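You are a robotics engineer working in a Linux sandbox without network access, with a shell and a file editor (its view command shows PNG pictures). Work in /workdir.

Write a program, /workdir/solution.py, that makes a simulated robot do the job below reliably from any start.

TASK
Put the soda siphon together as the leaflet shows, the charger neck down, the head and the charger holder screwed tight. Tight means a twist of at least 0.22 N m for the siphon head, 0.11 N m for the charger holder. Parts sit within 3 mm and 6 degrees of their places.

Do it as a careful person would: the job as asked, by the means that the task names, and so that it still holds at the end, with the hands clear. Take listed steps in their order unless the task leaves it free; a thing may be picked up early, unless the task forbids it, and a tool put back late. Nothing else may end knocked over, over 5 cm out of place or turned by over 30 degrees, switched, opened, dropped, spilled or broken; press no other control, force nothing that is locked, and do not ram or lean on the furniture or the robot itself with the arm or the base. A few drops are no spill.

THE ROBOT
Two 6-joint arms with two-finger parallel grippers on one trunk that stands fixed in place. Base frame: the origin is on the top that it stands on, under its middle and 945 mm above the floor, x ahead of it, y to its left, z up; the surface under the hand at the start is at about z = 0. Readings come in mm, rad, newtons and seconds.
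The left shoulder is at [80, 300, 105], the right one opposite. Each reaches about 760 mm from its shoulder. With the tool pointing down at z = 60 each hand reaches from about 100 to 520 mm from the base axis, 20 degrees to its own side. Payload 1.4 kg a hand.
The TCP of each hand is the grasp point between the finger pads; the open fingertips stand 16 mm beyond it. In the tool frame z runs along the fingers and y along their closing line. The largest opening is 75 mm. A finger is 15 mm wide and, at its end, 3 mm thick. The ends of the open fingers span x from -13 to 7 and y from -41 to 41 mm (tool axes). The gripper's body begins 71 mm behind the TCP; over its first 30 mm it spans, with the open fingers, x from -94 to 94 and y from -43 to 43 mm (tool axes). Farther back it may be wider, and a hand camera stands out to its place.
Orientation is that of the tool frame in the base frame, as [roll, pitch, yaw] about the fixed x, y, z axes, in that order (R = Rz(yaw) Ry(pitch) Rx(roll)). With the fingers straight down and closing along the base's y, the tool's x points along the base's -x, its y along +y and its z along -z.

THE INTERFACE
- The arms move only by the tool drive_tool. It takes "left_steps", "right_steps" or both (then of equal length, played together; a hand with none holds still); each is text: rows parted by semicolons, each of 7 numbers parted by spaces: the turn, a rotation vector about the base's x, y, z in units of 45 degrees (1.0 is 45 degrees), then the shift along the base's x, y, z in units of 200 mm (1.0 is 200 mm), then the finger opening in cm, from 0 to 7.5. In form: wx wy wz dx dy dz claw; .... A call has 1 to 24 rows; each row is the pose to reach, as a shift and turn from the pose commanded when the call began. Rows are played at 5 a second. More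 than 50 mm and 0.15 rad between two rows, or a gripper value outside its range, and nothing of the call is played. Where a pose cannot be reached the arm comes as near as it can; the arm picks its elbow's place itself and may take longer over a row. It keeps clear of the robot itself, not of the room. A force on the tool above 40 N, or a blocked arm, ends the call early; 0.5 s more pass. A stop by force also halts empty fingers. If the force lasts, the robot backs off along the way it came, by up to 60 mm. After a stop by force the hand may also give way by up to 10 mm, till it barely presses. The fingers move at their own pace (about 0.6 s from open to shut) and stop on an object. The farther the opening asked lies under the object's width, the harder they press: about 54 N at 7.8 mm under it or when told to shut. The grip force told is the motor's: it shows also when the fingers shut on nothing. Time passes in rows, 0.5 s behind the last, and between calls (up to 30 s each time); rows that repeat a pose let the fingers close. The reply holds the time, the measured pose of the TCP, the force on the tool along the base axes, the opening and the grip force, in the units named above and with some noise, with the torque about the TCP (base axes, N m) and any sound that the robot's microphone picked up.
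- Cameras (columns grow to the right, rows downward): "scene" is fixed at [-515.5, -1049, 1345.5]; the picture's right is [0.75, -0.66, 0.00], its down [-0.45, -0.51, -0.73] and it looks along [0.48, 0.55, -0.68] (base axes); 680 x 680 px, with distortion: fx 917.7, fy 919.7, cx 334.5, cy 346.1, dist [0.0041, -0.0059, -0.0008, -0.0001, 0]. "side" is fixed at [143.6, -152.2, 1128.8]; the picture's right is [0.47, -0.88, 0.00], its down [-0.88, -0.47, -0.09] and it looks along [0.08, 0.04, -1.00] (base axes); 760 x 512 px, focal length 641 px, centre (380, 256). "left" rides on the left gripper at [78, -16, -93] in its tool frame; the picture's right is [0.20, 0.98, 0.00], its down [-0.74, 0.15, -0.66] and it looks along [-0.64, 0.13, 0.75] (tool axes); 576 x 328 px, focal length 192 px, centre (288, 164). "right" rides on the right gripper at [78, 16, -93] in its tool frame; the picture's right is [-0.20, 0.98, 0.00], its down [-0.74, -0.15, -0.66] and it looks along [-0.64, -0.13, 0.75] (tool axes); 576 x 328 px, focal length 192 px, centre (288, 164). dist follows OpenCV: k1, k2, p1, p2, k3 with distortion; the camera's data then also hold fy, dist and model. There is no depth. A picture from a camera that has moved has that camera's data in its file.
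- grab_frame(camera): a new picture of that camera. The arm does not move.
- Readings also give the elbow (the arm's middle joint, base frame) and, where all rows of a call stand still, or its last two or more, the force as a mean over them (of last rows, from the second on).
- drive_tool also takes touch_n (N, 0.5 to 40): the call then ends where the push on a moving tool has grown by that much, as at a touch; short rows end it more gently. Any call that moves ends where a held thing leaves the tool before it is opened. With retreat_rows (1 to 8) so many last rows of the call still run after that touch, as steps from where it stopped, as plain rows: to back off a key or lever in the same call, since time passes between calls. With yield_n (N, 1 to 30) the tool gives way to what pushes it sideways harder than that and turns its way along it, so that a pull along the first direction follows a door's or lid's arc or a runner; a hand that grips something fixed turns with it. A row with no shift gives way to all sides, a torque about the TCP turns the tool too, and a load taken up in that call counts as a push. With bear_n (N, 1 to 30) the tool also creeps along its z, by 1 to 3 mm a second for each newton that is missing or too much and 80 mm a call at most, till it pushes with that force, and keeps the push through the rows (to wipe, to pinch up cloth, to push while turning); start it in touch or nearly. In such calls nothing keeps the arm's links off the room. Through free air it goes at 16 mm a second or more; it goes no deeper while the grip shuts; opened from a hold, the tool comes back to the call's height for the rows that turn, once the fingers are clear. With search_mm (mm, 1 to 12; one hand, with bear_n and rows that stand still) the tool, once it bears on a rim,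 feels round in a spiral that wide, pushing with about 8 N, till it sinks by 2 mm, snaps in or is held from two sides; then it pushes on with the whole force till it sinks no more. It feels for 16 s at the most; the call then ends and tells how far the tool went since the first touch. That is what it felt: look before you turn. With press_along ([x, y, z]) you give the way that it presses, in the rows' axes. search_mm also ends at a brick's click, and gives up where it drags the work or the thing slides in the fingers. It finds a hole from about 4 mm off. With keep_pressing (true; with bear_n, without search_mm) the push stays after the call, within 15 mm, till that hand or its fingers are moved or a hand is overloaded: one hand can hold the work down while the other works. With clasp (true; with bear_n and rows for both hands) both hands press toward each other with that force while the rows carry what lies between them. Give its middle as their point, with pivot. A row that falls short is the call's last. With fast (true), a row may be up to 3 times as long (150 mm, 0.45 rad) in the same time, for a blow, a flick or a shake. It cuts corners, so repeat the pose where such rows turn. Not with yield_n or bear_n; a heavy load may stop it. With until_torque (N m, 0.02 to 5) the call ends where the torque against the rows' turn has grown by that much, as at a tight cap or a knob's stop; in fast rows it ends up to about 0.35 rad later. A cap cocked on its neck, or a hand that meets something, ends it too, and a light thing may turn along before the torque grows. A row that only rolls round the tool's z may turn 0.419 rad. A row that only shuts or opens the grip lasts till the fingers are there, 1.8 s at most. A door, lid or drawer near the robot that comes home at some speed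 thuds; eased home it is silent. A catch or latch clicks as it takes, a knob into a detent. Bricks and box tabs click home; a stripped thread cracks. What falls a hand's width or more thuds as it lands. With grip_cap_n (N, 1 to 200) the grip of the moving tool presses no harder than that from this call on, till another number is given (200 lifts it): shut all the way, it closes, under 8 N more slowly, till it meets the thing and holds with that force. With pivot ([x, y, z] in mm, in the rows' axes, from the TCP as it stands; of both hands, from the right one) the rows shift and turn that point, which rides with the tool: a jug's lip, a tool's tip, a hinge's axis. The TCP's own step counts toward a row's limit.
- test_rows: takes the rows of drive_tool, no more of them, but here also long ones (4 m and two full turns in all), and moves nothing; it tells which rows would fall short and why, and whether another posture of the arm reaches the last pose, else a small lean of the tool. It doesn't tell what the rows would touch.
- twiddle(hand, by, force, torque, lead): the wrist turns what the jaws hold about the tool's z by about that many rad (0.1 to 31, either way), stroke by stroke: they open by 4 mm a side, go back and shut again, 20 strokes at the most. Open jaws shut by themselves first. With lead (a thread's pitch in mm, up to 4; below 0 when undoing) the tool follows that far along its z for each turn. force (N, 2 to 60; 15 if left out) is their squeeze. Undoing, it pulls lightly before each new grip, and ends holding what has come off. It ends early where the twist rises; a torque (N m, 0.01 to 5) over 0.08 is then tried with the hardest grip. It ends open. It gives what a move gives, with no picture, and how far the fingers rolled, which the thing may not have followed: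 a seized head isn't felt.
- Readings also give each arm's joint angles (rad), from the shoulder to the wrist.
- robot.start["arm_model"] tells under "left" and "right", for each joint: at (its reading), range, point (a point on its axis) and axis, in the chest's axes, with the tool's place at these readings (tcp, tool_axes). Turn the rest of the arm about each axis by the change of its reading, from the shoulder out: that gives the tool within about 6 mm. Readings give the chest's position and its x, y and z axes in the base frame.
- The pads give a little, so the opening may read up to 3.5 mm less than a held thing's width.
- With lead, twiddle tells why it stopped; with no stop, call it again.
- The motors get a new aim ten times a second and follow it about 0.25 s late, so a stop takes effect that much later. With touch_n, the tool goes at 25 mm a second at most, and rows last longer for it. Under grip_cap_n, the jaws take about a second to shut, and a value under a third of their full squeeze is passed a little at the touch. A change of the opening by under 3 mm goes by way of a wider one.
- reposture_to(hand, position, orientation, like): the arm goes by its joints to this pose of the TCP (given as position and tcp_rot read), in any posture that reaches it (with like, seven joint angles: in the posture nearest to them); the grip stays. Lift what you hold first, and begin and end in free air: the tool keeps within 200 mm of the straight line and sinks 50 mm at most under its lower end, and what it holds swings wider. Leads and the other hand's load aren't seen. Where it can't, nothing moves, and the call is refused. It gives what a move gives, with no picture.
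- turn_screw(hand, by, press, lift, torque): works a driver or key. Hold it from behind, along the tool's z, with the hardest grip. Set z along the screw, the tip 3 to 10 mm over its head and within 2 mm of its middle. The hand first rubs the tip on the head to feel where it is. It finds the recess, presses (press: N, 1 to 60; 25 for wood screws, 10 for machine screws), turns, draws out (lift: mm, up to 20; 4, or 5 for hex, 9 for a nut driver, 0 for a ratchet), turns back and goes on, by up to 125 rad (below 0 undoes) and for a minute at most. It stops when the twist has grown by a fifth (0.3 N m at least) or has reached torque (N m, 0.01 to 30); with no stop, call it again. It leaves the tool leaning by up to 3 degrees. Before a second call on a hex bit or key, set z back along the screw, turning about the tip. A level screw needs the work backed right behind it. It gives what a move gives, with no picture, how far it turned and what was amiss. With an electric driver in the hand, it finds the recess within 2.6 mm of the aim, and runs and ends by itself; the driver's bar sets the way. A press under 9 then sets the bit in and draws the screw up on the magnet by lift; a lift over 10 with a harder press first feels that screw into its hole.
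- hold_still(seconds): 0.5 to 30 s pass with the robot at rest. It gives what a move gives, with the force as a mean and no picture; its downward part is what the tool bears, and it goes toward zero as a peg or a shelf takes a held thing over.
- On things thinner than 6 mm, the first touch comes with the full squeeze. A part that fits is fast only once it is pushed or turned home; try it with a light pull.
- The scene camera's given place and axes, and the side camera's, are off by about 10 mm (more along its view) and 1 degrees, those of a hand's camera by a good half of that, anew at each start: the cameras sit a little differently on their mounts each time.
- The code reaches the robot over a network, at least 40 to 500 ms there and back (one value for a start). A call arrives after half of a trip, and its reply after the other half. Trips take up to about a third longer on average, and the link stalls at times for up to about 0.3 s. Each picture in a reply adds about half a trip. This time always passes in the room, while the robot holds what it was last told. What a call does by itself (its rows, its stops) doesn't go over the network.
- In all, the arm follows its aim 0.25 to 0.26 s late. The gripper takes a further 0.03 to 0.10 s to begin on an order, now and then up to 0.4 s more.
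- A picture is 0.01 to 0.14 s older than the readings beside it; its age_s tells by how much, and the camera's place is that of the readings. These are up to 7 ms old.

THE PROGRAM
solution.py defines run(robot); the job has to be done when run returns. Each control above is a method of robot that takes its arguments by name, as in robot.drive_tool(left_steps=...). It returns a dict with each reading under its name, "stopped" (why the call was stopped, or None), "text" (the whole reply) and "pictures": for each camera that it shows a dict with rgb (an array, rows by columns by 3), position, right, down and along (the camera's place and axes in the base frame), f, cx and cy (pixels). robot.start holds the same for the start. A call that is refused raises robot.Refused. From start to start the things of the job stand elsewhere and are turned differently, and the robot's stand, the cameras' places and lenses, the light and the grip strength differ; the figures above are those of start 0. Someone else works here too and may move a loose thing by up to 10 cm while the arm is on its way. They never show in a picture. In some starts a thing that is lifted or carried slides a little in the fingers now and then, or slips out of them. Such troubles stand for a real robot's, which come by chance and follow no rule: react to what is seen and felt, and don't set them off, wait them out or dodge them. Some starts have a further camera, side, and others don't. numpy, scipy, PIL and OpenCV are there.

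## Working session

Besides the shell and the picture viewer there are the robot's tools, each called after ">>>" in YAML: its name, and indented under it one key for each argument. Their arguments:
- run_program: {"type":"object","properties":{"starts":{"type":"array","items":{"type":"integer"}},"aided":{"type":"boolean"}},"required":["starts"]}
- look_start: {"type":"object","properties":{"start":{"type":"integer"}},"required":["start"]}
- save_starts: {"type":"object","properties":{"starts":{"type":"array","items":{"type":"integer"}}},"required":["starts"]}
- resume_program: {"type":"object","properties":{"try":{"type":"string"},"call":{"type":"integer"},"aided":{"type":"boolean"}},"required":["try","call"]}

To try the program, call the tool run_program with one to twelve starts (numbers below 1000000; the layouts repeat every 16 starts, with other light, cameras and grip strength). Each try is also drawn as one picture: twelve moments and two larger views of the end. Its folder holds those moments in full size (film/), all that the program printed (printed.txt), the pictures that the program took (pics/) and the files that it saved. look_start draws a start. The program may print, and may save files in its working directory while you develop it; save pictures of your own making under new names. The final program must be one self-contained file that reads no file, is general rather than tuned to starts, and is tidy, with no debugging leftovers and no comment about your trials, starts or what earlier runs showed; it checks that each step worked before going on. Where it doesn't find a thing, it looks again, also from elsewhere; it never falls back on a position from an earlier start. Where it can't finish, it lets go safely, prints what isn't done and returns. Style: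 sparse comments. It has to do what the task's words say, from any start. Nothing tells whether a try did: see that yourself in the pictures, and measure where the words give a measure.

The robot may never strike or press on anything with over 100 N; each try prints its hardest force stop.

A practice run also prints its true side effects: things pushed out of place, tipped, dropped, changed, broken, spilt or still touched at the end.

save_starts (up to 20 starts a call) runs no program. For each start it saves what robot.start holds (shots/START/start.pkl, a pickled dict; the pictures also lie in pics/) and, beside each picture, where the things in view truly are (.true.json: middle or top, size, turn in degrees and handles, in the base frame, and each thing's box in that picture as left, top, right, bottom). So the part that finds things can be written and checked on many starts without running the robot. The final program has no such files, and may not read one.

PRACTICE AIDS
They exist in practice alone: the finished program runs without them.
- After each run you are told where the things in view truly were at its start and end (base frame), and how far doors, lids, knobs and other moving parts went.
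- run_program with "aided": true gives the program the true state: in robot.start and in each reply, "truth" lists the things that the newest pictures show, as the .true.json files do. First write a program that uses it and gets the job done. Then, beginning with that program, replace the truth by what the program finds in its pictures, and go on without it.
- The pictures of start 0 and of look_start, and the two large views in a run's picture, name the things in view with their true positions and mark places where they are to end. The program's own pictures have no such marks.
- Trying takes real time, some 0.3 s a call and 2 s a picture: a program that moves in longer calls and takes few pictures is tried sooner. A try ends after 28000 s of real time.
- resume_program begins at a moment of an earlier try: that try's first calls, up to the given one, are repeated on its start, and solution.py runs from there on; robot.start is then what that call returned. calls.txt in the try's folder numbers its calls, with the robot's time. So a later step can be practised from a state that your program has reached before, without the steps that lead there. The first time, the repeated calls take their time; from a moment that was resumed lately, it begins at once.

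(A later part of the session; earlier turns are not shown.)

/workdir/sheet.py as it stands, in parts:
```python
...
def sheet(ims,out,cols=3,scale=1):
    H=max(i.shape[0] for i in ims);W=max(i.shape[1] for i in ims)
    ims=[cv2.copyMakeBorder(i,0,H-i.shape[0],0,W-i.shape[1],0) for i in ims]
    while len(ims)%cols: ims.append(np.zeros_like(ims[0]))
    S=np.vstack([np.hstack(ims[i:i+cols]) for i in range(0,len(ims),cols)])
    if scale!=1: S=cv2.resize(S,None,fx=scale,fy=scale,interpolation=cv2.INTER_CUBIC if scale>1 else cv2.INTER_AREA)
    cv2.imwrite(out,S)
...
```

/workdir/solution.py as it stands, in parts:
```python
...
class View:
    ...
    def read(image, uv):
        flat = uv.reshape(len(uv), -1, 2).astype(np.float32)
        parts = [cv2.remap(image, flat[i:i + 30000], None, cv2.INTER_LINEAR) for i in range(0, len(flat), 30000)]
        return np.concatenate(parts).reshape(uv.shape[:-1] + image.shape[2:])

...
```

```bash
cd /workdir && export OMP_NUM_THREADS=1; cat lg.sh; ./lg.sh m6_61 143 156 | cut -c1-200
```

```text
#!/bin/bash
# lg.sh RUN from to [grep]
awk -v a=$2 -v b=$3 '{n=substr($1,2)+0; if ($1 !~ /^\[/ || (n>=a && n<=b)) print}' /workdir/runs/$1*/dev.txt | grep -E "${4:-.}" | sed -E 's/ +/ /g; s/\[ /[/g; s/ \]/]/g; s/\.0([],])/\1/g; s/ [0-9]+s\]/]/' | cut -c1-${W:-190}
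[144] drive r 12 d [230.8 -200.5 183.5] w37 P [284.4 -338.4 300.9] F [0. 0. 0.] Tz -0.02 -0.05 g 75.0 0 
[144] see r head True q0.59 n68 sh [-5.2 1.3 2.] rot [-0.3 0.2 -0.] est [122.7 -170.7 31.8] [0. 0.] s0.5
[144] see r head True q0.67 n112 sh [3.9 -0.1 3.3] rot [-0.4 -0.8 0.] est [124.7 -170.2 31.9] [-0. 0.] s1.6
[144] << find ()
[144] << shove True
[144] >> pick left head 66/55 az-90 t=241
[144] >> approach left head 66/55 az-90 t=241
[145] drive l 11 d [-90.9 -210.6 -17.3] w74 P [183.6 126.2 284.4] F [0. 0. 0.] Tz 0.0 -0.02 g 52.8 0 
[146] drive l 10 d [-52.4 -251.9 -165.7] w21 P [131.2 -125.8 118.3] F [0. 0. 0.] Tz -0.03 -0.0 g 52.8 0 
[147] see l head True q0.66 n127 sh [1. 3. -1.] rot [-0.6 0. -0.] est [125.4 -168.9 31.8] [0. 0.1] true [127. -171. 32.] 0 s0.8
[148] drive l 6 d [1.1 -24.6 -35.6] w0 P [132.6 -150.4 83.3] F [0. 0. 0.] Tz -0.02 -0.01 g 52.8 0 
[149] see l head True q0.84 n155 sh [-0.1 0.3 -0.3] rot [0.4 0.1 -0.] est [125.4 -168.9 31.9] [0. 0.1] true [127. -171. 32.] 0 s0.3
[150] drive l 3 d [-0.2 -13.5 -18.] w0 P [132.2 -164.3 65.] F [0. 0. 0.] Tz -0.02 -0.02 g 52.8 0 
[151] see l head True q0.87 n172 sh [-0.1 0.3 -0.3] rot [-0.1 -0. 0.] est [125.3 -168.8 31.9] [0. 0.1] true [127. -171. 32.] 0 s0.2
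[152] drive l 2 d [0. 0. 0.] w0 {'grip_cap_n': 40} P [132.5 -164. 66.7] F [0. 0. 0.] Tz -0.06 -0.04 g 23.6 0 
[153] see l head True q0.84 n143 sh [-0.2 0.6 0.8] rot [0.1 -0. -0.] est [125.4 -168.8 32.5] [0. -0.] true [127. -171. 33.] 0 s0.6
[154] drive l 5 d [0.1 0.6 42.] w0 P [132.6 -163.6 107.1] F [0. 0. 0.] Tz 0.06 -0.06 g 23.6 0 
[155] see l head False q0.01 n142 sh [-0.1 0.3 0.2] rot [0.1 0.4 0.] est [125.7 -168.7 72.3] [0. -0.1] true [127. -170. 73.] 0 s-1.0
[155] see l head False q0.01 n147 sh [-0.9 -0.7 -2.5] rot [0.2 -0.3 -0.] est [125.7 -168.7 72.3] [0. -0.1] true [127. -170. 73.] 0 s-1.0
[155] >> insert left t=256
[156] drive l 11 d [168.7 131.8 184.6] w38 P [301.6 -31.2 291.3] F [0. 0. 0.] Tz 0.05 -0.05 g 23.6 0 
```

```bash
cd /workdir && cat src/[a-z]_*.py > solution.py && cp solution.py final_037.py && rm -rf src_037 && cp -r src src_037 && python3 -m py_compile solution.py && awk 'length>120{print FILENAME": "FNR": "length}' solution.py; python3 -m pyflakes solution.py 2>/dev/null; python3 - <<'EOF'
import re,ast
s=open('/workdir/solution.py').read()
t=ast.parse(s)
names=set()
for n in ast.walk(t):
    if isinstance(n,(ast.FunctionDef,ast.ClassDef)): names.add(n.name)
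    if isinstance(n,ast.Name) and isinstance(n.ctx,ast.Store): names.add(n.id)
    if isinstance(n,ast.Attribute) and isinstance(n.ctx,ast.Store): names.add(n.attr)
    if isinstance(n,ast.alias): names.add(n.asname or n.name)
print([n for n in names if len(re.findall(r'\b'+n+r'\b',s))<2])
print(re.findall(r'open\(|truth|pickle|imwrite|DEV',s))
EOF
wc solution.py
```

```text
['run']
[]
  2108  13023 101213 solution.py
```

>>> run_program:
  starts: [250,251,252,253,254,255,256,257,258,259,260,261]

```text
start 250: the program ran to its end; ended at 735 s after 494 calls; force stops 0; side effects: none; picture: runs/037_start250/film.png
truly, at the start (base frame, mm): siphon bottle middle [261.0, 61.0, 90.0], turned -7.0 degrees; measuring sleeve middle [235.0, 206.0, 30.0], turned -28.0 degrees; riser tube middle [140.0, 171.0, 91.0], turned -105.0 degrees; gas charger middle [127.0, 123.0, 68.0], turned -105.0 degrees; siphon head middle [190.0, -81.0, 32.0], turned -73.0 degrees; charger holder middle [171.0, -256.0, 33.0], turned -90.0 degrees; leaflet middle [440.0, -178.0, 133.0], turned -93.0 degrees; parts block middle [140.0, 171.0, 26.0], turned -105.0 degrees; napkin caddy middle [625.0, 365.0, -59.0], turned -90.0 degrees; glass jar middle [763.0, 343.0, 10.0], turned -70.0 degrees; straw caddy middle [640.0, 580.0, -70.0], turned -90.0 degrees; round tray middle [170.0, -700.0, 12.0], turned -90.0 degrees
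truly, at the end (base frame, mm): siphon bottle middle [262.0, 60.0, 90.0], turned -14.0 degrees; measuring sleeve middle [262.0, 59.0, 159.0], turned -19.0 degrees; riser tube middle [262.0, 59.0, 114.0], turned -135.0 degrees; gas charger middle [262.0, 60.0, 249.0], turned -131.0 degrees; siphon head middle [262.0, 63.0, 203.0], turned -85.0 degrees; charger holder middle [262.0, 60.0, 257.0], turned -62.0 degrees; leaflet middle [440.0, -178.0, 133.0], turned -93.0 degrees; parts block middle [140.0, 171.0, 26.0], turned -105.0 degrees
The measuring sleeve is in place.
The riser tube is in place.
The siphon head is in place.
The charger is in place.
The charger holder is in place.

start 251: the program ran to its end; ended at 918 s after 586 calls; force stops 0; side effects: none; picture: runs/037_start251/film.png
truly, at the start (base frame, mm): siphon bottle middle [279.0, 202.0, 90.0], turned 16.0 degrees; measuring sleeve middle [336.0, 440.0, 30.0], turned 167.0 degrees; riser tube middle [442.0, 248.0, 91.0], turned -69.0 degrees; gas charger middle [460.0, 201.0, 68.0], turned -69.0 degrees; siphon head middle [164.0, -176.0, 32.0], turned 47.0 degrees; charger holder middle [280.0, 112.0, 33.0], turned 158.0 degrees; parts block middle [443.0, 248.0, 26.0], turned -69.0 degrees; leaflet middle [553.0, -101.0, 133.0], turned -89.0 degrees; round tray middle [270.0, -550.0, 12.0], turned -90.0 degrees
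truly, at the end (base frame, mm): siphon bottle middle [329.0, 10.0, 90.0], turned -5.0 degrees; measuring sleeve middle [329.0, 10.0, 159.0], turned 115.0 degrees; riser tube middle [329.0, 10.0, 114.0], turned -101.0 degrees; gas charger middle [329.0, 10.0, 249.0], turned -103.0 degrees; siphon head middle [327.0, 7.0, 203.0], turned 53.0 degrees; charger holder middle [329.0, 10.0, 257.0], turned 121.0 degrees; parts block middle [442.0, 248.0, 26.0], turned -69.0 degrees; round tray middle [270.0, -550.0, 12.0], turned -90.0 degrees; leaflet middle [553.0, -101.0, 133.0], turned -89.0 degrees
Working on the measuring sleeve: the measuring sleeve is not where it was.
The measuring sleeve is in place.
The riser tube is in place.
The siphon head is in place.
The charger is in place.
The charger holder is in place.

start 252: the program ran to its end; ended at 650 s after 460 calls; force stops 0; side effects: none; picture: runs/037_start252/film.png
truly, at the start (base frame, mm): siphon bottle middle [329.0, 188.0, 90.0], turned 175.0 degrees; measuring sleeve middle [197.0, 359.0, 30.0], turned -82.0 degrees; riser tube middle [355.0, 365.0, 91.0], turned -93.0 degrees; gas charger middle [353.0, 315.0, 68.0], turned -93.0 degrees; siphon head middle [148.0, -113.0, 32.0], turned 35.0 degrees; charger holder middle [199.0, 103.0, 33.0], turned -47.0 degrees; parts block middle [355.0, 365.0, 26.0], turned -93.0 degrees; leaflet middle [531.0, -137.0, 133.0], turned -94.0 degrees; round tray middle [270.0, -550.0, 12.0], turned -90.0 degrees; napkin caddy middle [725.0, 515.0, -59.0], turned -90.0 degrees
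truly, at the end (base frame, mm): siphon bottle middle [334.0, -1.0, 90.0], turned 149.0 degrees; measuring sleeve middle [334.0, -2.0, 159.0], turned 173.0 degrees; riser tube middle [334.0, -1.0, 114.0], turned -153.0 degrees; gas charger middle [334.0, -1.0, 249.0], turned -149.0 degrees; siphon head middle [332.0, -4.0, 203.0], turned 50.0 degrees; charger holder middle [334.0, -1.0, 257.0], turned -71.0 degrees; parts block middle [355.0, 365.0, 26.0], turned -93.0 degrees; round tray middle [270.0, -550.0, 12.0], turned -90.0 degrees; leaflet middle [531.0, -137.0, 133.0], turned -94.0 degrees
The measuring sleeve is in place.
The riser tube is in place.
The siphon head is in place.
The charger is in place.
The charger holder is in place.

start 253: the program ran to its end; ended at 691 s after 477 calls; force stops 0; side effects: none; picture: runs/037_start253/film.png
truly, at the start (base frame, mm): siphon bottle middle [139.0, 177.0, 90.0], turned -149.0 degrees; measuring sleeve middle [279.0, 100.0, 30.0], turned 178.0 degrees; riser tube middle [316.0, 295.0, 91.0], turned -86.0 degrees; gas charger middle [318.0, 243.0, 68.0], turned -85.0 degrees; siphon head middle [234.0, -90.0, 32.0], turned -166.0 degrees; charger holder middle [194.0, 47.0, 33.0], turned 46.0 degrees; parts block middle [314.0, 293.0, 26.0], turned -85.0 degrees; leaflet middle [460.0, -186.0, 133.0], turned -82.0 degrees; napkin caddy middle [675.0, 415.0, -59.0], turned -90.0 degrees; round tray middle [220.0, -650.0, 12.0], turned -90.0 degrees; short straw middle [656.0, 575.0, -52.0], turned -75.0 degrees; short straw middle [658.0, 583.0, -53.0], turned -73.0 degrees; short straw middle [674.0, 576.0, -51.0], turned -82.0 degrees; short straw middle [663.0, 591.0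, -51.0], turned -62.0 degrees; short straw middle [682.0, 576.0, -50.0], turned -51.0 degrees; short straw middle [660.0, 600.0, -51.0], turned -52.0 degrees
truly, at the end (base frame, mm): siphon bottle middle [372.0, 119.0, 90.0], turned 171.0 degrees; measuring sleeve middle [372.0, 119.0, 159.0], turned 171.0 degrees; riser tube middle [373.0, 119.0, 114.0], turned -128.0 degrees; gas charger middle [372.0, 119.0, 249.0], turned -122.0 degrees; siphon head middle [375.0, 119.0, 203.0], turned -175.0 degrees; charger holder middle [372.0, 119.0, 257.0], turned 104.0 degrees; parts block middle [314.0, 293.0, 26.0], turned -85.0 degrees; leaflet middle [460.0, -186.0, 133.0], turned -82.0 degrees; round tray middle [220.0, -650.0, 12.0], turned -90.0 degrees
The measuring sleeve is in place.
The riser tube is in place.
The siphon head is in place.
The charger is in place.
The charger holder is in place.

start 254: the program ran to its end; ended at 627 s after 468 calls; force stops 0; side effects: none; picture: runs/037_start254/film.png
truly, at the start (base frame, mm): siphon bottle middle [433.0, 202.0, 90.0], turned -71.0 degrees; measuring sleeve middle [228.0, 205.0, 30.0], turned -43.0 degrees; riser tube middle [289.0, 384.0, 91.0], turned -80.0 degrees; gas charger middle [298.0, 335.0, 68.0], turned -80.0 degrees; siphon head middle [219.0, -81.0, 32.0], turned -22.0 degrees; charger holder middle [330.0, 206.0, 33.0], turned 120.0 degrees; parts block middle [289.0, 384.0, 26.0], turned -80.0 degrees; leaflet middle [515.0, -86.0, 133.0], turned -91.0 degrees; round tray middle [270.0, -550.0, 12.0], turned -90.0 degrees; napkin caddy middle [725.0, 515.0, -59.0], turned -90.0 degrees
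truly, at the end (base frame, mm): siphon bottle middle [339.0, 2.0, 90.0], turned -91.0 degrees; measuring sleeve middle [339.0, 2.0, 159.0], turned -92.0 degrees; riser tube middle [340.0, 2.0, 114.0], turned -147.0 degrees; gas charger middle [339.0, 2.0, 249.0], turned -156.0 degrees; siphon head middle [336.0, 3.0, 203.0], turned -19.0 degrees; charger holder middle [339.0, 2.0, 257.0], turned 60.0 degrees; parts block middle [289.0, 384.0, 26.0], turned -80.0 degrees; round tray middle [270.0, -550.0, 12.0], turned -90.0 degrees; leaflet middle [515.0, -86.0, 133.0], turned -91.0 degrees
The measuring sleeve is in place.
The riser tube is in place.
The siphon head is in place.
The charger is in place.
The charger holder is in place.

start 255: the program ran to its end; ended at 1046 s after 678 calls; force stops 0; side effects: none; picture: runs/037_start255/film.png
truly, at the start (base frame, mm): siphon bottle middle [222.0, 10.0, 90.0], turned -1.0 degrees; measuring sleeve middle [460.0, 42.0, 30.0], turned -35.0 degrees; riser tube middle [246.0, 167.0, 91.0], turned -88.0 degrees; gas charger middle [248.0, 117.0, 68.0], turned -88.0 degrees; siphon head middle [183.0, -190.0, 32.0], turned -41.0 degrees; charger holder middle [309.0, -3.0, 33.0], turned 121.0 degrees; leaflet middle [517.0, -338.0, 133.0], turned -89.0 degrees; parts block middle [246.0, 167.0, 26.0], turned -88.0 degrees; napkin caddy middle [725.0, 315.0, -59.0], turned -90.0 degrees; short straw middle [713.0, 491.0, -51.0], turned -62.0 degrees; short straw middle [724.0, 476.0, -51.0], turned -82.0 degrees; short straw middle [710.0, 500.0, -51.0], turned -52.0 degrees; short straw middle [726.0, 519.0, -53.0], turned -68.0 degrees
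truly, at the end (base frame, mm): siphon bottle middle [226.0, 15.0, 90.0], turned -15.0 degrees; measuring sleeve middle [226.0, 15.0, 159.0], turned -15.0 degrees; riser tube middle [226.0, 15.0, 114.0], turned -135.0 degrees; gas charger middle [227.0, 15.0, 249.0], turned -89.0 degrees; siphon head middle [228.0, 12.0, 203.0], turned 129.0 degrees; charger holder middle [226.0, 15.0, 257.0], turned 64.0 degrees; parts block middle [246.0, 167.0, 26.0], turned -88.0 degrees; leaflet middle [518.0, -338.0, 133.0], turned -89.0 degrees
Working on the measuring sleeve: the measuring sleeve is not where it was.
The measuring sleeve is in place.
The riser tube is in place.
Working on the siphon head: the siphon head slipped out of the left hand.
Working on the siphon head: the siphon head slipped out of the right hand.
The siphon head is in place.
The charger is in place.
The charger holder is in place.

start 256: the program ran to its end; ended at 835 s after 596 calls; force stops 0; side effects: none; picture: runs/037_start256/film.png
truly, at the start (base frame, mm): siphon bottle middle [287.0, -187.0, 90.0], turned 32.0 degrees; measuring sleeve middle [199.0, 26.0, 31.0], turned -115.0 degrees; riser tube middle [249.0, 29.0, 91.0], turned -118.0 degrees; gas charger middle [226.0, -15.0, 68.0], turned -118.0 degrees; siphon head middle [394.0, 27.0, 32.0], turned 107.0 degrees; charger holder middle [141.0, -56.0, 33.0], turned 86.0 degrees; leaflet middle [558.0, -302.0, 133.0], turned -91.0 degrees; parts block middle [249.0, 29.0, 26.0], turned -118.0 degrees; napkin caddy middle [725.0, 315.0, -59.0], turned -90.0 degrees; short straw middle [706.0, 475.0, -52.0], turned -75.0 degrees; short straw middle [713.0, 491.0, -51.0], turned -62.0 degrees;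 short straw middle [724.0, 476.0, -51.0], turned -82.0 degrees
truly, at the end (base frame, mm): siphon bottle middle [322.0, -74.0, 90.0], turned 46.0 degrees; measuring sleeve middle [322.0, -74.0, 159.0], turned -129.0 degrees; riser tube middle [322.0, -74.0, 114.0], turned -134.0 degrees; gas charger middle [322.0, -74.0, 249.0], turned -121.0 degrees; siphon head middle [322.0, -77.0, 203.0], turned 94.0 degrees; charger holder middle [322.0, -74.0, 257.0], turned 144.0 degrees; leaflet middle [558.0, -302.0, 133.0], turned -91.0 degrees; parts block middle [249.0, 29.0, 26.0], turned -118.0 degrees
The measuring sleeve is in place.
The riser tube is in place.
The siphon head is in place.
The charger is in place.
Working on the charger holder: the charger holder is not where it was.
Working on the charger holder: the charger holder has turned in the hand.
The charger holder is in place.

start 257: the program ran to its end; ended at 900 s after 612 calls; force stops 0; side effects: none; picture: runs/037_start257/film.png
truly, at the start (base frame, mm): siphon bottle middle [6.0, 130.0, 90.0], turned -87.0 degrees; measuring sleeve middle [309.0, -39.0, 30.0], turned -86.0 degrees; riser tube middle [203.0, 228.0, 91.0], turned -63.0 degrees; gas charger middle [226.0, 184.0, 68.0], turned -63.0 degrees; siphon head middle [133.0, 32.0, 32.0], turned 121.0 degrees; charger holder middle [271.0, -132.0, 33.0], turned 146.0 degrees; leaflet middle [444.0, -222.0, 133.0], turned -89.0 degrees; parts block middle [203.0, 228.0, 26.0], turned -63.0 degrees; napkin caddy middle [625.0, 415.0, -59.0], turned -90.0 degrees; round tray middle [170.0, -650.0, 12.0], turned -90.0 degrees; short straw middle [608.0, 583.0, -53.0], turned -73.0 degrees; glass jar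 middle [763.0, 393.0, 10.0], turned -70.0 degrees; short straw middle [613.0, 591.0, -51.0], turned -62.0 degrees; short straw middle [610.0, 600.0, -51.0], turned -52.0 degrees
truly, at the end (base frame, mm): siphon bottle middle [347.0, 107.0, 90.0], turned -170.0 degrees; measuring sleeve middle [347.0, 107.0, 159.0], turned -123.0 degrees; riser tube middle [347.0, 107.0, 114.0], turned -95.0 degrees; gas charger middle [347.0, 107.0, 249.0], turned -80.0 degrees; siphon head middle [350.0, 108.0, 203.0], turned -163.0 degrees; charger holder middle [347.0, 107.0, 257.0], turned 172.0 degrees; leaflet middle [444.0, -222.0, 133.0], turned -89.0 degrees; parts block middle [206.0, 236.0, 26.0], turned -58.0 degrees
The measuring sleeve is in place.
The riser tube is in place.
Working on the siphon head: the siphon head slipped out of the left hand.
The siphon head is in place.
The charger is in place.
Working on the charger holder: the charger holder slipped out of the left hand.
The charger holder is in place.

start 258: the program ran to its end; ended at 620 s after 476 calls; force stops 0; side effects: none; picture: runs/037_start258/film.png
truly, at the start (base frame, mm): siphon bottle middle [238.0, -36.0, 90.0], turned -53.0 degrees; measuring sleeve middle [291.0, 232.0, 30.0], turned 17.0 degrees; riser tube middle [209.0, 149.0, 91.0], turned -77.0 degrees; gas charger middle [221.0, 101.0, 68.0], turned -77.0 degrees; siphon head middle [376.0, -100.0, 32.0], turned 8.0 degrees; charger holder middle [299.0, -319.0, 33.0], turned 35.0 degrees; leaflet middle [550.0, -340.0, 133.0], turned -89.0 degrees; parts block middle [209.0, 149.0, 26.0], turned -77.0 degrees; napkin caddy middle [725.0, 315.0, -59.0], turned -90.0 degrees; short straw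 middle [713.0, 491.0, -51.0], turned -62.0 degrees; short straw middle [724.0, 476.0, -51.0], turned -82.0 degrees; short straw middle [710.0, 500.0, -51.0], turned -52.0 degrees; short straw middle [726.0, 519.0, -53.0], turned -68.0 degrees
truly, at the end (base frame, mm): siphon bottle middle [238.0, -37.0, 90.0], turned -55.0 degrees; measuring sleeve middle [238.0, -37.0, 159.0], turned 2.0 degrees; riser tube middle [238.0, -38.0, 114.0], turned -103.0 degrees; gas charger middle [238.0, -37.0, 249.0], turned -98.0 degrees; siphon head middle [235.0, -38.0, 203.0], turned 12.0 degrees; charger holder middle [238.0, -37.0, 257.0], turned 49.0 degrees; parts block middle [209.0, 150.0, 26.0], turned -77.0 degrees; leaflet middle [550.0, -340.0, 133.0], turned -89.0 degrees
The measuring sleeve is in place.
The riser tube is in place.
The siphon head is in place.
The charger is in place.
The charger holder is in place.

start 259: the program ran to its end; ended at 793 s after 540 calls; force stops 0; side effects: none; picture: runs/037_start259/film.png
truly, at the start (base frame, mm): siphon bottle middle [293.0, -20.0, 90.0], turned -53.0 degrees; measuring sleeve middle [106.0, -37.0, 30.0], turned -32.0 degrees; riser tube middle [259.0, 168.0, 91.0], turned -70.0 degrees; gas charger middle [276.0, 121.0, 68.0], turned -70.0 degrees; siphon head middle [256.0, -189.0, 32.0], turned 67.0 degrees; charger holder middle [256.0, -316.0, 33.0], turned 59.0 degrees; leaflet middle [479.0, -330.0, 133.0], turned -84.0 degrees; parts block middle [259.0, 168.0, 26.0], turned -70.0 degrees; napkin caddy middle [675.0, 315.0, -59.0], turned -90.0 degrees; short straw middle [663.0, 491.0, -51.0], turned -62.0 degrees; short straw middle [674.0, 476.0, -51.0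], turned -82.0 degrees; short straw middle [660.0, 500.0, -51.0], turned -52.0 degrees; short straw middle [676.0, 519.0, -53.0], turned -68.0 degrees; straw caddy middle [690.0, 530.0, -70.0], turned -90.0 degrees; bar spoon middle [803.0, 302.0, -9.0], turned 59.0 degrees; bar spoon middle [810.0, 303.0, -8.0], turned 42.0 degrees
truly, at the end (base frame, mm): siphon bottle middle [294.0, -20.0, 90.0], turned -53.0 degrees; measuring sleeve middle [295.0, -20.0, 159.0], turned -113.0 degrees; riser tube middle [295.0, -19.0, 114.0], turned -92.0 degrees; gas charger middle [295.0, -20.0, 249.0], turned -90.0 degrees; siphon head middle [293.0, -23.0, 203.0], turned 61.0 degrees; charger holder middle [294.0, -20.0, 257.0], turned 154.0 degrees; leaflet middle [479.0, -330.0, 133.0], turned -84.0 degrees; parts block middle [259.0, 168.0, 26.0], turned -70.0 degrees
The measuring sleeve is in place.
The riser tube is in place.
Working on the siphon head: the siphon head is not where it was.
Working on the siphon head: the siphon head slipped out of the left hand.
The siphon head is in place.
The charger is in place.
The charger holder is in place.

start 260: the program ran to its end; ended at 897 s after 581 calls; force stops 0; side effects: none; picture: runs/037_start260/film.png
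truly, at the start (base frame, mm): siphon bottle middle [244.0, -1.0, 90.0], turned -156.0 degrees; measuring sleeve middle [313.0, 121.0, 30.0], turned 167.0 degrees; riser tube middle [421.0, 215.0, 91.0], turned -86.0 degrees; gas charger middle [424.0, 168.0, 68.0], turned -86.0 degrees; siphon head middle [361.0, -64.0, 32.0], turned -113.0 degrees; charger holder middle [270.0, -137.0, 33.0], turned 24.0 degrees; parts block middle [420.0, 218.0, 26.0], turned -86.0 degrees; leaflet middle [530.0, -171.0, 133.0], turned -88.0 degrees; round tray middle [270.0, -650.0, 12.0], turned -90.0 degrees; napkin caddy middle [725.0, 415.0, -59.0], turned -90.0 degrees
truly, at the end (base frame, mm): siphon bottle middle [244.0, 2.0, 90.0], turned -165.0 degrees; measuring sleeve middle [244.0, 1.0, 159.0], turned -44.0 degrees; riser tube middle [244.0, 1.0, 114.0], turned -145.0 degrees; gas charger middle [244.0, 2.0, 249.0], turned -127.0 degrees; siphon head middle [247.0, 3.0, 203.0], turned -155.0 degrees; charger holder middle [244.0, 2.0, 257.0], turned 75.0 degrees; parts block middle [420.0, 218.0, 26.0], turned -86.0 degrees; leaflet middle [530.0, -171.0, 133.0], turned -88.0 degrees; round tray middle [270.0, -650.0, 12.0], turned -90.0 degrees
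Working on the measuring sleeve: the measuring sleeve slipped out of the left hand.
Working on the measuring sleeve: the measuring sleeve slipped out of the right hand.
The measuring sleeve is in place.
The riser tube is in place.
The siphon head is in place.
The charger is in place.
The charger holder is in place.

start 261: the program ran to its end; ended at 674 s after 502 calls; force stops 0; side effects: none; picture: runs/037_start261/film.png
truly, at the start (base frame, mm): siphon bottle middle [164.0, -60.0, 90.0], turned 83.0 degrees; measuring sleeve middle [92.0, 107.0, 30.0], turned 114.0 degrees; riser tube middle [327.0, 188.0, 91.0], turned -59.0 degrees; gas charger middle [353.0, 146.0, 68.0], turned -59.0 degrees; siphon head middle [65.0, -164.0, 32.0], turned 27.0 degrees; charger holder middle [215.0, -265.0, 33.0], turned 168.0 degrees; leaflet middle [446.0, -255.0, 133.0], turned -77.0 degrees; parts block middle [327.0, 188.0, 26.0], turned -59.0 degrees; napkin caddy middle [675.0, 315.0, -59.0], turned -90.0 degrees; short straw middle [656.0, 475.0, -52.0], turned -75.0 degrees; short straw middle [674.0, 476.0, -51.0], turned -82.0 degrees; short straw middle [682.0, 476.0, -50.0], turned -51.0 degrees; straw caddy middle [690.0, 530.0, -70.0], turned -90.0 degrees; glass jar middle [813.0, 293.0, 10.0], turned -70.0 degrees
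truly, at the end (base frame, mm): siphon bottle middle [292.0, 29.0, 90.0], turned 98.0 degrees; measuring sleeve middle [293.0, 28.0, 159.0], turned 97.0 degrees; riser tube middle [293.0, 27.0, 114.0], turned -99.0 degrees; gas charger middle [292.0, 29.0, 249.0], turned -80.0 degrees; siphon head middle [291.0, 26.0, 203.0], turned 62.0 degrees; charger holder middle [292.0, 29.0, 257.0], turned -171.0 degrees; leaflet middle [446.0, -255.0, 133.0], turned -77.0 degrees; parts block middle [327.0, 188.0, 26.0], turned -59.0 degrees
The measuring sleeve is in place.
The riser tube is in place.
The siphon head is in place.
The charger is in place.
The charger holder is in place.
```

View /workdir/runs/037_start257/film.png

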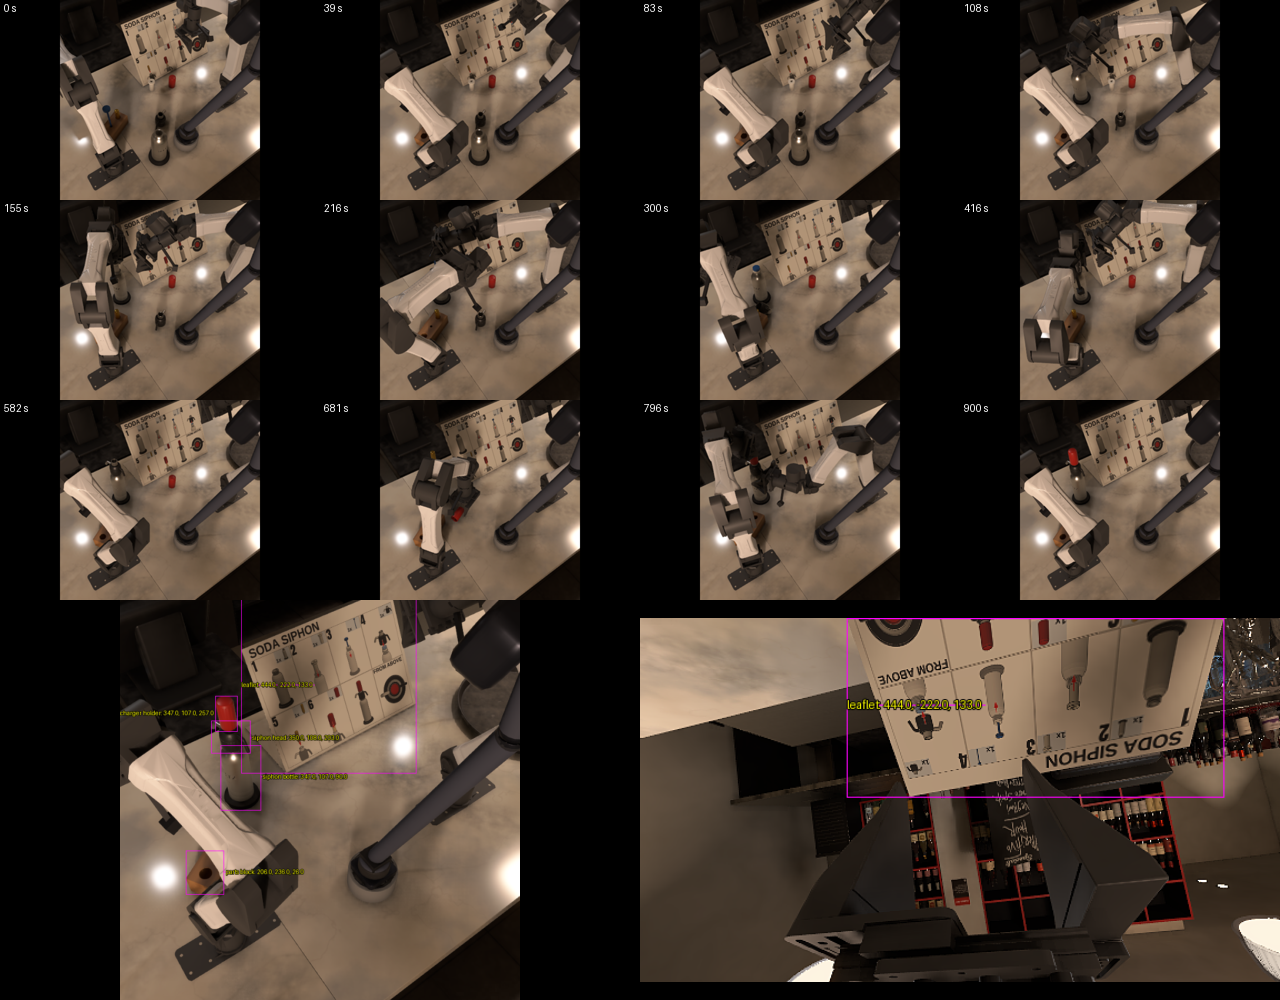

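```bash
cd /workdir && ls runs/037_start257 runs/037_start257/film; ls runs/037_start257/pics | wc -l; ls runs/037_start257/pics | head -5; head -c 1500 runs/037_start257/calls.txt; cat runs/037_start257/printed.txt; cat nm.sh; cat sheet.py
```

```text
runs/037_start257:
calls.txt
film
film.png
pics
printed.txt
solution.py

runs/037_start257/film:
00_0s.png
01_39s.png
02_83s.png
03_108s.png
04_155s.png
05_216s.png
06_300s.png
07_416s.png
08_582s.png
09_681s.png
10_796s.png
11_900s.png
414
000_left.json
000_left.png
000_right.json
000_right.png
000_scene.json
1 1.6 s drive_tool
2 3.2 s drive_tool
3 6.6 s drive_tool
4 10.0 s drive_tool
5 10.2 s grab_frame
6 13.5 s drive_tool
7 15.9 s drive_tool
8 16.1 s grab_frame
9 19.0 s drive_tool
10 19.1 s grab_frame
11 22.9 s drive_tool
12 26.1 s drive_tool
13 26.2 s grab_frame
14 29.2 s drive_tool
15 29.4 s grab_frame
16 32.8 s drive_tool
17 33.0 s grab_frame
18 36.5 s drive_tool
19 39.2 s drive_tool
20 39.4 s grab_frame
21 42.6 s drive_tool
22 45.1 s drive_tool
23 45.2 s grab_frame
24 48.5 s drive_tool
25 48.6 s grab_frame
26 52.4 s drive_tool
27 55.5 s drive_tool
28 55.6 s grab_frame
29 58.5 s drive_tool
30 58.7 s grab_frame
31 62.1 s drive_tool
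32 62.2 s grab_frame
33 65.8 s drive_tool
34 68.5 s drive_tool
35 75.2 s drive_tool
36 83.2 s drive_tool
37 85.8 s drive_tool
38 86.0 s grab_frame
39 87.8 s drive_tool
40 88.0 s grab_frame
41 89.4 s drive_tool
42 90.3 s drive_tool
43 90.4 s grab_frame
44 91.9 s drive_tool
45 92.0 s grab_frame
46 93.9 s drive_tool
47 95.3 s drive_tool
48 95.5 s grab_frame
49 99.3 s drive_tool
50 102.5 s drive_tool
51 102.7 s grab_frame
52 104.3 s drive_tool
53 105.2 s drive_tool
54 106.0 s drive_tool
55 106.9 s drive_tool
56 107.0 s grab_frame
57 108.3 s drive_tool
58 109.7 s drive_tool
59 111.4 s drive_tool
60 112.7 s drive_tool
61 112.8 s grab_frame
62 116.5 s drive_tool
63 120.3 s drive_tool
64 120.4 s grab_frame
65 122.4 s drive_tool
66 123.3 s drive_tool
67 123.5 s grab_frame
68 124.9 s drive_tool
69 125.8 s drive_tool
70 126.6 s drive_tool
71 127.5 s drive_toolThe measuring sleeve is in place.
The riser tube is in place.
Working on the siphon head: the siphon head slipped out of the left hand.
The siphon head is in place.
The charger is in place.
Working on the charger holder: the charger holder slipped out of the left hand.
The charger holder is in place.
#!/bin/bash
for r in runs/$1_*; do echo "${r:5}: $(grep -c '>> lower' $r/dev.txt) lowers, $(grep -c '<< lower False' $r/dev.txt) failed; recentred $(awk '/>> lower/{a=1}/<< lower/{a=0} a&&/<< centre/{n++}END{print n+0}' $r/dev.txt); $(grep -c '>> post' $r/dev.txt) posts; seated- $(grep -c '<< seated False' $r/dev.txt); maxF $(grep -oE 'F \[[^]]*\]' $r/dev.txt | tr -d 'F[]' | awk '{f=sqrt($1*$1+$2*$2+$3*$3); if(f>m)m=f}END{printf "%.0f",m}'); $(grep TROUBLE $r/dev.txt | sed -E 's/^\[([0-9]+).*TROUBLE /\1 /' | tr '\n' ';')"; done
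import sys,pickle,cv2,numpy as np
def sheet(ims,out,cols=3,scale=1):
    H=max(i.shape[0] for i in ims);W=max(i.shape[1] for i in ims)
    ims=[cv2.copyMakeBorder(i,0,H-i.shape[0],0,W-i.shape[1],0) for i in ims]
    while len(ims)%cols: ims.append(np.zeros_like(ims[0]))
    S=np.vstack([np.hstack(ims[i:i+cols]) for i in range(0,len(ims),cols)])
    if scale!=1: S=cv2.resize(S,None,fx=scale,fy=scale,interpolation=cv2.INTER_CUBIC if scale>1 else cv2.INTER_AREA)
    cv2.imwrite(out,S)
def pics(run):
    out=[]
    for t,r in pickle.load(open(run+'/log.pkl','rb')):
        if t.startswith('pic'):
            for c,p in r['pictures'].items(): out.append((t,c,p))
    return out
def show(p,c,label='',gamma=.7):
    im=p['rgb'][:,:,::-1]
    if c in('left','right'): im=im[::-1,::-1]
    im=(255*(im/255.)**gamma).astype(np.uint8).copy()
    cv2.putText(im,label,(4,14),0,.45,(0,255,255),1); return im
if __name__=='__main__':
    P=pics(sys.argv[1]); idx=eval(sys.argv[2]) if len(sys.argv)>2 else range(len(P))
    sheet([show(P[i][2],P[i][1],f'{i} {P[i][1]} {P[i][0][4:]}') for i in idx],'v/a.png',int(sys.argv[3]) if len(sys.argv)>3 else 3)
```

```bash
cd /workdir && python3 - <<'EOF'
import cv2,glob,numpy as np
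from sheet import sheet
ims=[]
for s in range(250,262):
    f=sorted(glob.glob(f'runs/037_start{s}/film/*.png'))[-1]
    im=cv2.imread(f); im=(255*(im/255.)**.75).astype(np.uint8)
    im=cv2.resize(im,(400,400),interpolation=cv2.INTER_AREA); cv2.putText(im,str(s),(4,16),0,.6,(0,255,255),2); ims.append(im)
sheet(ims,'v/a.png',4)
ims=[]
for f in sorted(glob.glob('runs/037_start257/film/*.png')):
    im=cv2.imread(f); im=(255*(im/255.)**.7).astype(np.uint8)
    c=cv2.resize(im[230:600,60:430],None,fx=1.08,fy=1.08,interpolation=cv2.INTER_CUBIC); cv2.putText(c,f[-11:-4],(4,16),0,.6,(0,255,255),2); ims.append(c)
print(im.shape)
sheet(ims,'v/b.png',4)
EOF
```

```text
(400, 640, 3)
```

View /workdir/v/a.png

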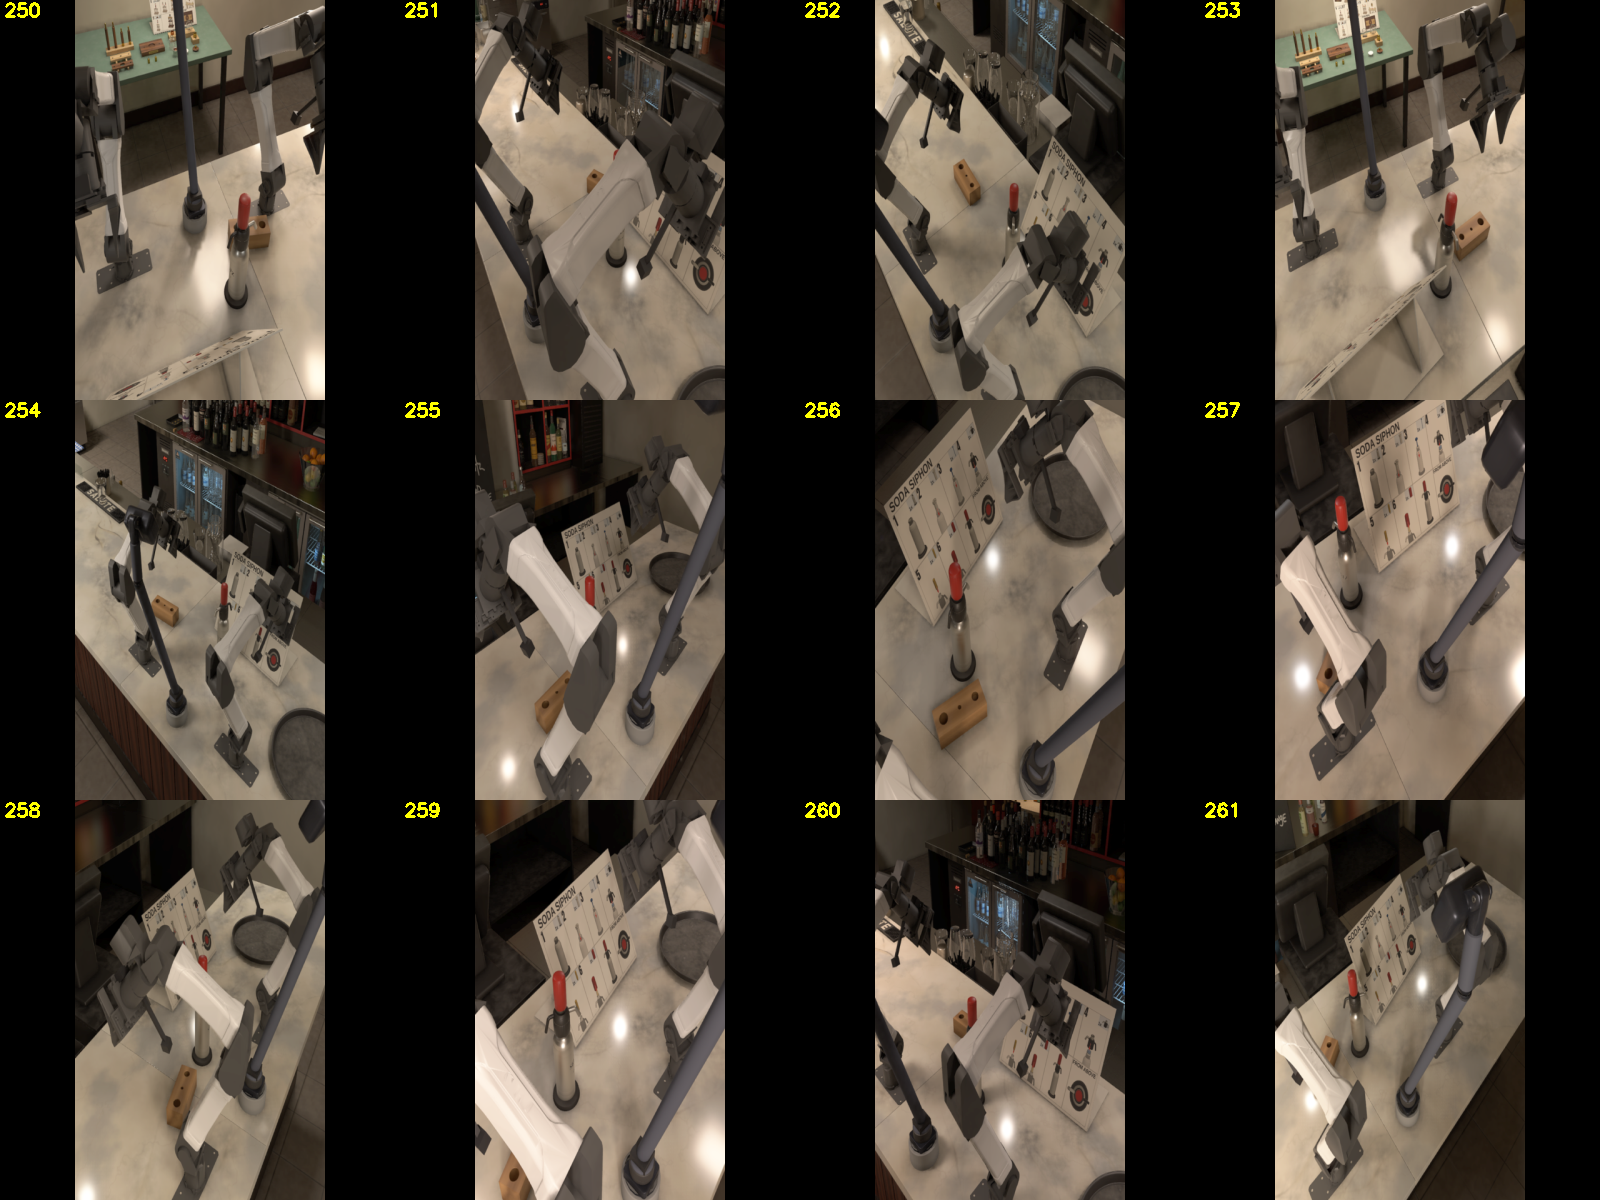

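View /workdir/v/b.png

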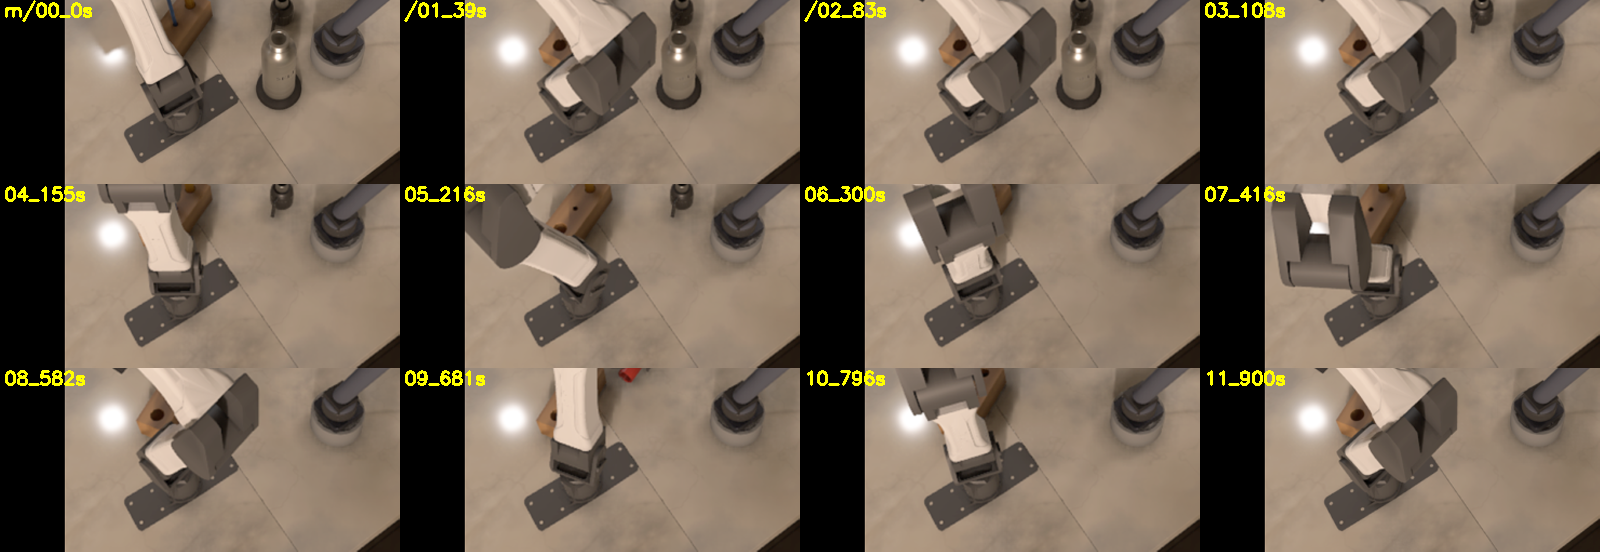

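```bash
cd /workdir && awk '$2>200 && $2<430{printf "%s:%s:%s  ",$1,$2,substr($4,1,1)}' runs/037_start257/calls.txt; echo; ls runs/037_start257/pics | grep png | tr '\n' ' ' | cut -c1-3500; cat runs/037_start257/pics/$(ls runs/037_start257/pics | grep json | sed -n 60p)
```

```text
141:203.1:d  142:203.2:g  143:204.0:g  144:205.1:d  145:205.9:d  146:206.8:d  147:207.7:d  148:207.8:g  149:208.5:g  150:209.8:d  151:209.9:g  152:210.5:g  153:212.4:d  154:212.6:g  155:213.2:g  156:215.5:d  157:215.7:g  158:216.2:g  159:218.4:d  160:219.3:d  161:220.5:d  162:221.8:d  163:221.9:g  164:222.4:g  165:225.3:d  166:228.8:d  167:233.6:d  168:233.7:g  169:236.3:d  170:237.7:d  171:237.8:g  172:239.8:d  173:241.1:d  174:242.0:d  175:242.9:d  176:243.0:g  177:244.1:d  178:244.9:d  179:245.8:d  180:246.6:d  181:246.8:g  182:248.8:d  183:249.0:g  184:250.8:d  185:251.0:g  186:253.7:d  187:254.6:d  188:256.0:d  189:257.4:d  190:260.3:d  191:262.8:d  192:265.0:d  193:265.2:g  194:268.4:d  195:270.9:d  196:271.1:g  197:274.5:d  198:277.6:d  199:280.2:d  200:280.4:g  201:283.2:d  202:285.3:d  203:285.5:g  204:289.5:d  205:292.2:d  206:292.3:g  207:296.5:d  208:296.6:g  209:299.7:d  210:302.0:d  211:304.5:d  212:306.5:d  213:306.7:g  214:309.1:d  215:309.3:g  216:313.4:d  217:316.4:d  218:316.5:g  219:319.3:d  220:323.2:d  221:325.9:d  222:328.0:d  223:328.8:d  224:330.3:d  225:335.6:d  226:337.2:d  227:340.5:d  228:343.3:d  229:346.0:d  230:346.1:g  231:349.0:d  232:351.1:d  233:351.2:g  234:354.8:d  235:358.8:d  236:361.6:d  237:364.3:d  238:364.4:g  239:366.6:d  240:367.4:d  241:367.6:g  242:369.0:d  243:369.9:d  244:370.8:d  245:370.9:g  246:372.0:d  247:372.9:d  248:373.0:g  249:374.9:d  250:375.0:g  251:376.9:d  252:377.0:g  253:381.3:d  254:384.4:d  255:387.2:d  256:390.1:d  257:390.2:g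  258:394.2:d  259:394.3:g  260:394.7:g  261:396.2:d  262:397.1:d  263:398.1:d  264:399.1:d  265:399.2:g  266:399.6:g  267:400.7:d  268:401.6:d  269:402.4:d  270:403.3:d  271:403.5:g  272:403.9:g  273:405.0:d  274:405.9:d  275:406.7:d  276:407.6:d  277:407.7:g  278:408.1:g  279:409.6:d  280:409.8:g  281:410.2:g  282:411.3:d  283:411.5:g  284:412.1:g  285:413.2:d  286:413.3:g  287:413.8:g  288:414.8:d  289:416.1:d  290:417.4:d  291:417.5:g  292:417.9:g  293:420.6:d  294:423.9:d  295:426.9:d  296:429.4:d  297:429.5:g  
000_left.png 000_right.png 000_scene.png 000_side.png 006_left.png 010_left.png 013_left.png 017_left.png 019_left.png 022_left.png 026_right.png 030_right.png 032_right.png 036_right.png 039_right.png 041_right.png 050_right.png 052_right.png 056_right.png 058_right.png 062_right.png 066_right.png 071_right.png 077_right.png 081_left.png 085_left.png 090_left.png 095_left.png 097_left.png 099_left.png 102_left.png 104_left.png 105_right.png 111_left.png 112_right.png 116_left.png 117_right.png 120_left.png 121_right.png 124_left.png 125_right.png 130_left.png 131_right.png 137_right.png 141_right.png 143_right.png 145_right.png 148_right.png 150_right.png 152_right.png 153_left.png 159_right.png 160_left.png 165_right.png 166_left.png 169_right.png 170_left.png 175_right.png 176_left.png 178_right.png 179_left.png 181_right.png 182_left.png 185_right.png 186_left.png 191_right.png 192_left.png 197_left.png 200_left.png 206_left.png 211_left.png 213_left.png 215_left.png 224_left.png 228_left.png 232_right.png 236_right.png 239_left.png 241_left.png 247_right.png 249_right.png 253_left.png 266_left.png 269_left.png 275_left.png 278_left.png 282_left.png 285_left.png 288_left.png 290_left.png 295_left.png 297_left.png 298_right.png 304_left.png 305_right.png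 310_left.png 311_right.png 316_left.png 317_right.png 319_left.png 320_right.png 322_left.png 323_right.png 325_left.png 326_right.png 331_left.png 332_right.png 337_right.png 341_right.png 346_right.png 349_right.png 351_left.png 354_left.png 359_left.png 364_left.png 367_left.png 371_left.png 374_left.png 377_left.png 381_left.png 384_left.png 387_left.png 390_left.png 394_left.png 397_left.png 400_left.png 424_left.png 428_left.png 431_left.png 435_left.png 437_left.png 439_left.png 441_left.png 443_left.png 444_right.png 448_left.png 449_right.png 454_left.png 455_right.png 458_left.png 459_right.png 463_left.png 464_right.png 469_left.png 472_left.png 476_left.png 478_left.png 481_left.png 489_right.png 491_right.png 494_left.png 498_left.png 502_left.png 504_left.png 511_left.png 513_left.png 516_left.png 518_left.png 519_right.png 524_left.png 525_right.png 527_left.png 528_right.png 533_left.png 534_right.png 536_left.png 537_right.png 539_left.png 540_right.png 542_left.png 543_right.png 545_left.png 547_right.png 552_left.png 553_right.png 558_left.png 559_right.png 563_left.png 564_right.png 568_left.png 569_right.png 571_left.png 572_right.png 576_left.png 577_right.png 582_right.png 588_right.png 591_right.png 593_right.png 595_left.png 597_left.png 600_left.png 603_left.png 606_left.png 609_left.png 613_left.png 616_left.png 619_left.png 622_left.png 625_left.png 628_left.png 632_left.png 635_left.png 638_left.png 641_left.png 644_left.png 665_left.png 
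{"position": [264.6, 20.8, 316.2], "right": [-0.7483, 0.6303, 0.2073], "down": [-0.0576, -0.3728, 0.9261], "along": [0.6609, 0.681, 0.3152], "f": 192.4, "cx": 288.0, "cy": 164.0, "age_s": 0.022}
```

```bash
cd /workdir && python3 - <<'EOF'
import cv2,glob,numpy as np
from sheet import sheet
ims=[]
for n in '141_right 145_right 150_right 197_left 215_left 224_left 228_left 232_right 236_right 239_left 241_left 247_right 249_right 253_left 266_left 269_left 275_left 278_left'.split():
    im=cv2.imread(f'runs/037_start257/pics/{n}.png')[::-1,::-1]; im=(255*(im/255.)**.7).astype(np.uint8).copy()
    cv2.putText(im,n,(4,16),0,.6,(0,255,255),2); ims.append(im)
sheet(ims,'v/a.png',3)
EOF
```

```text
(no output)
```

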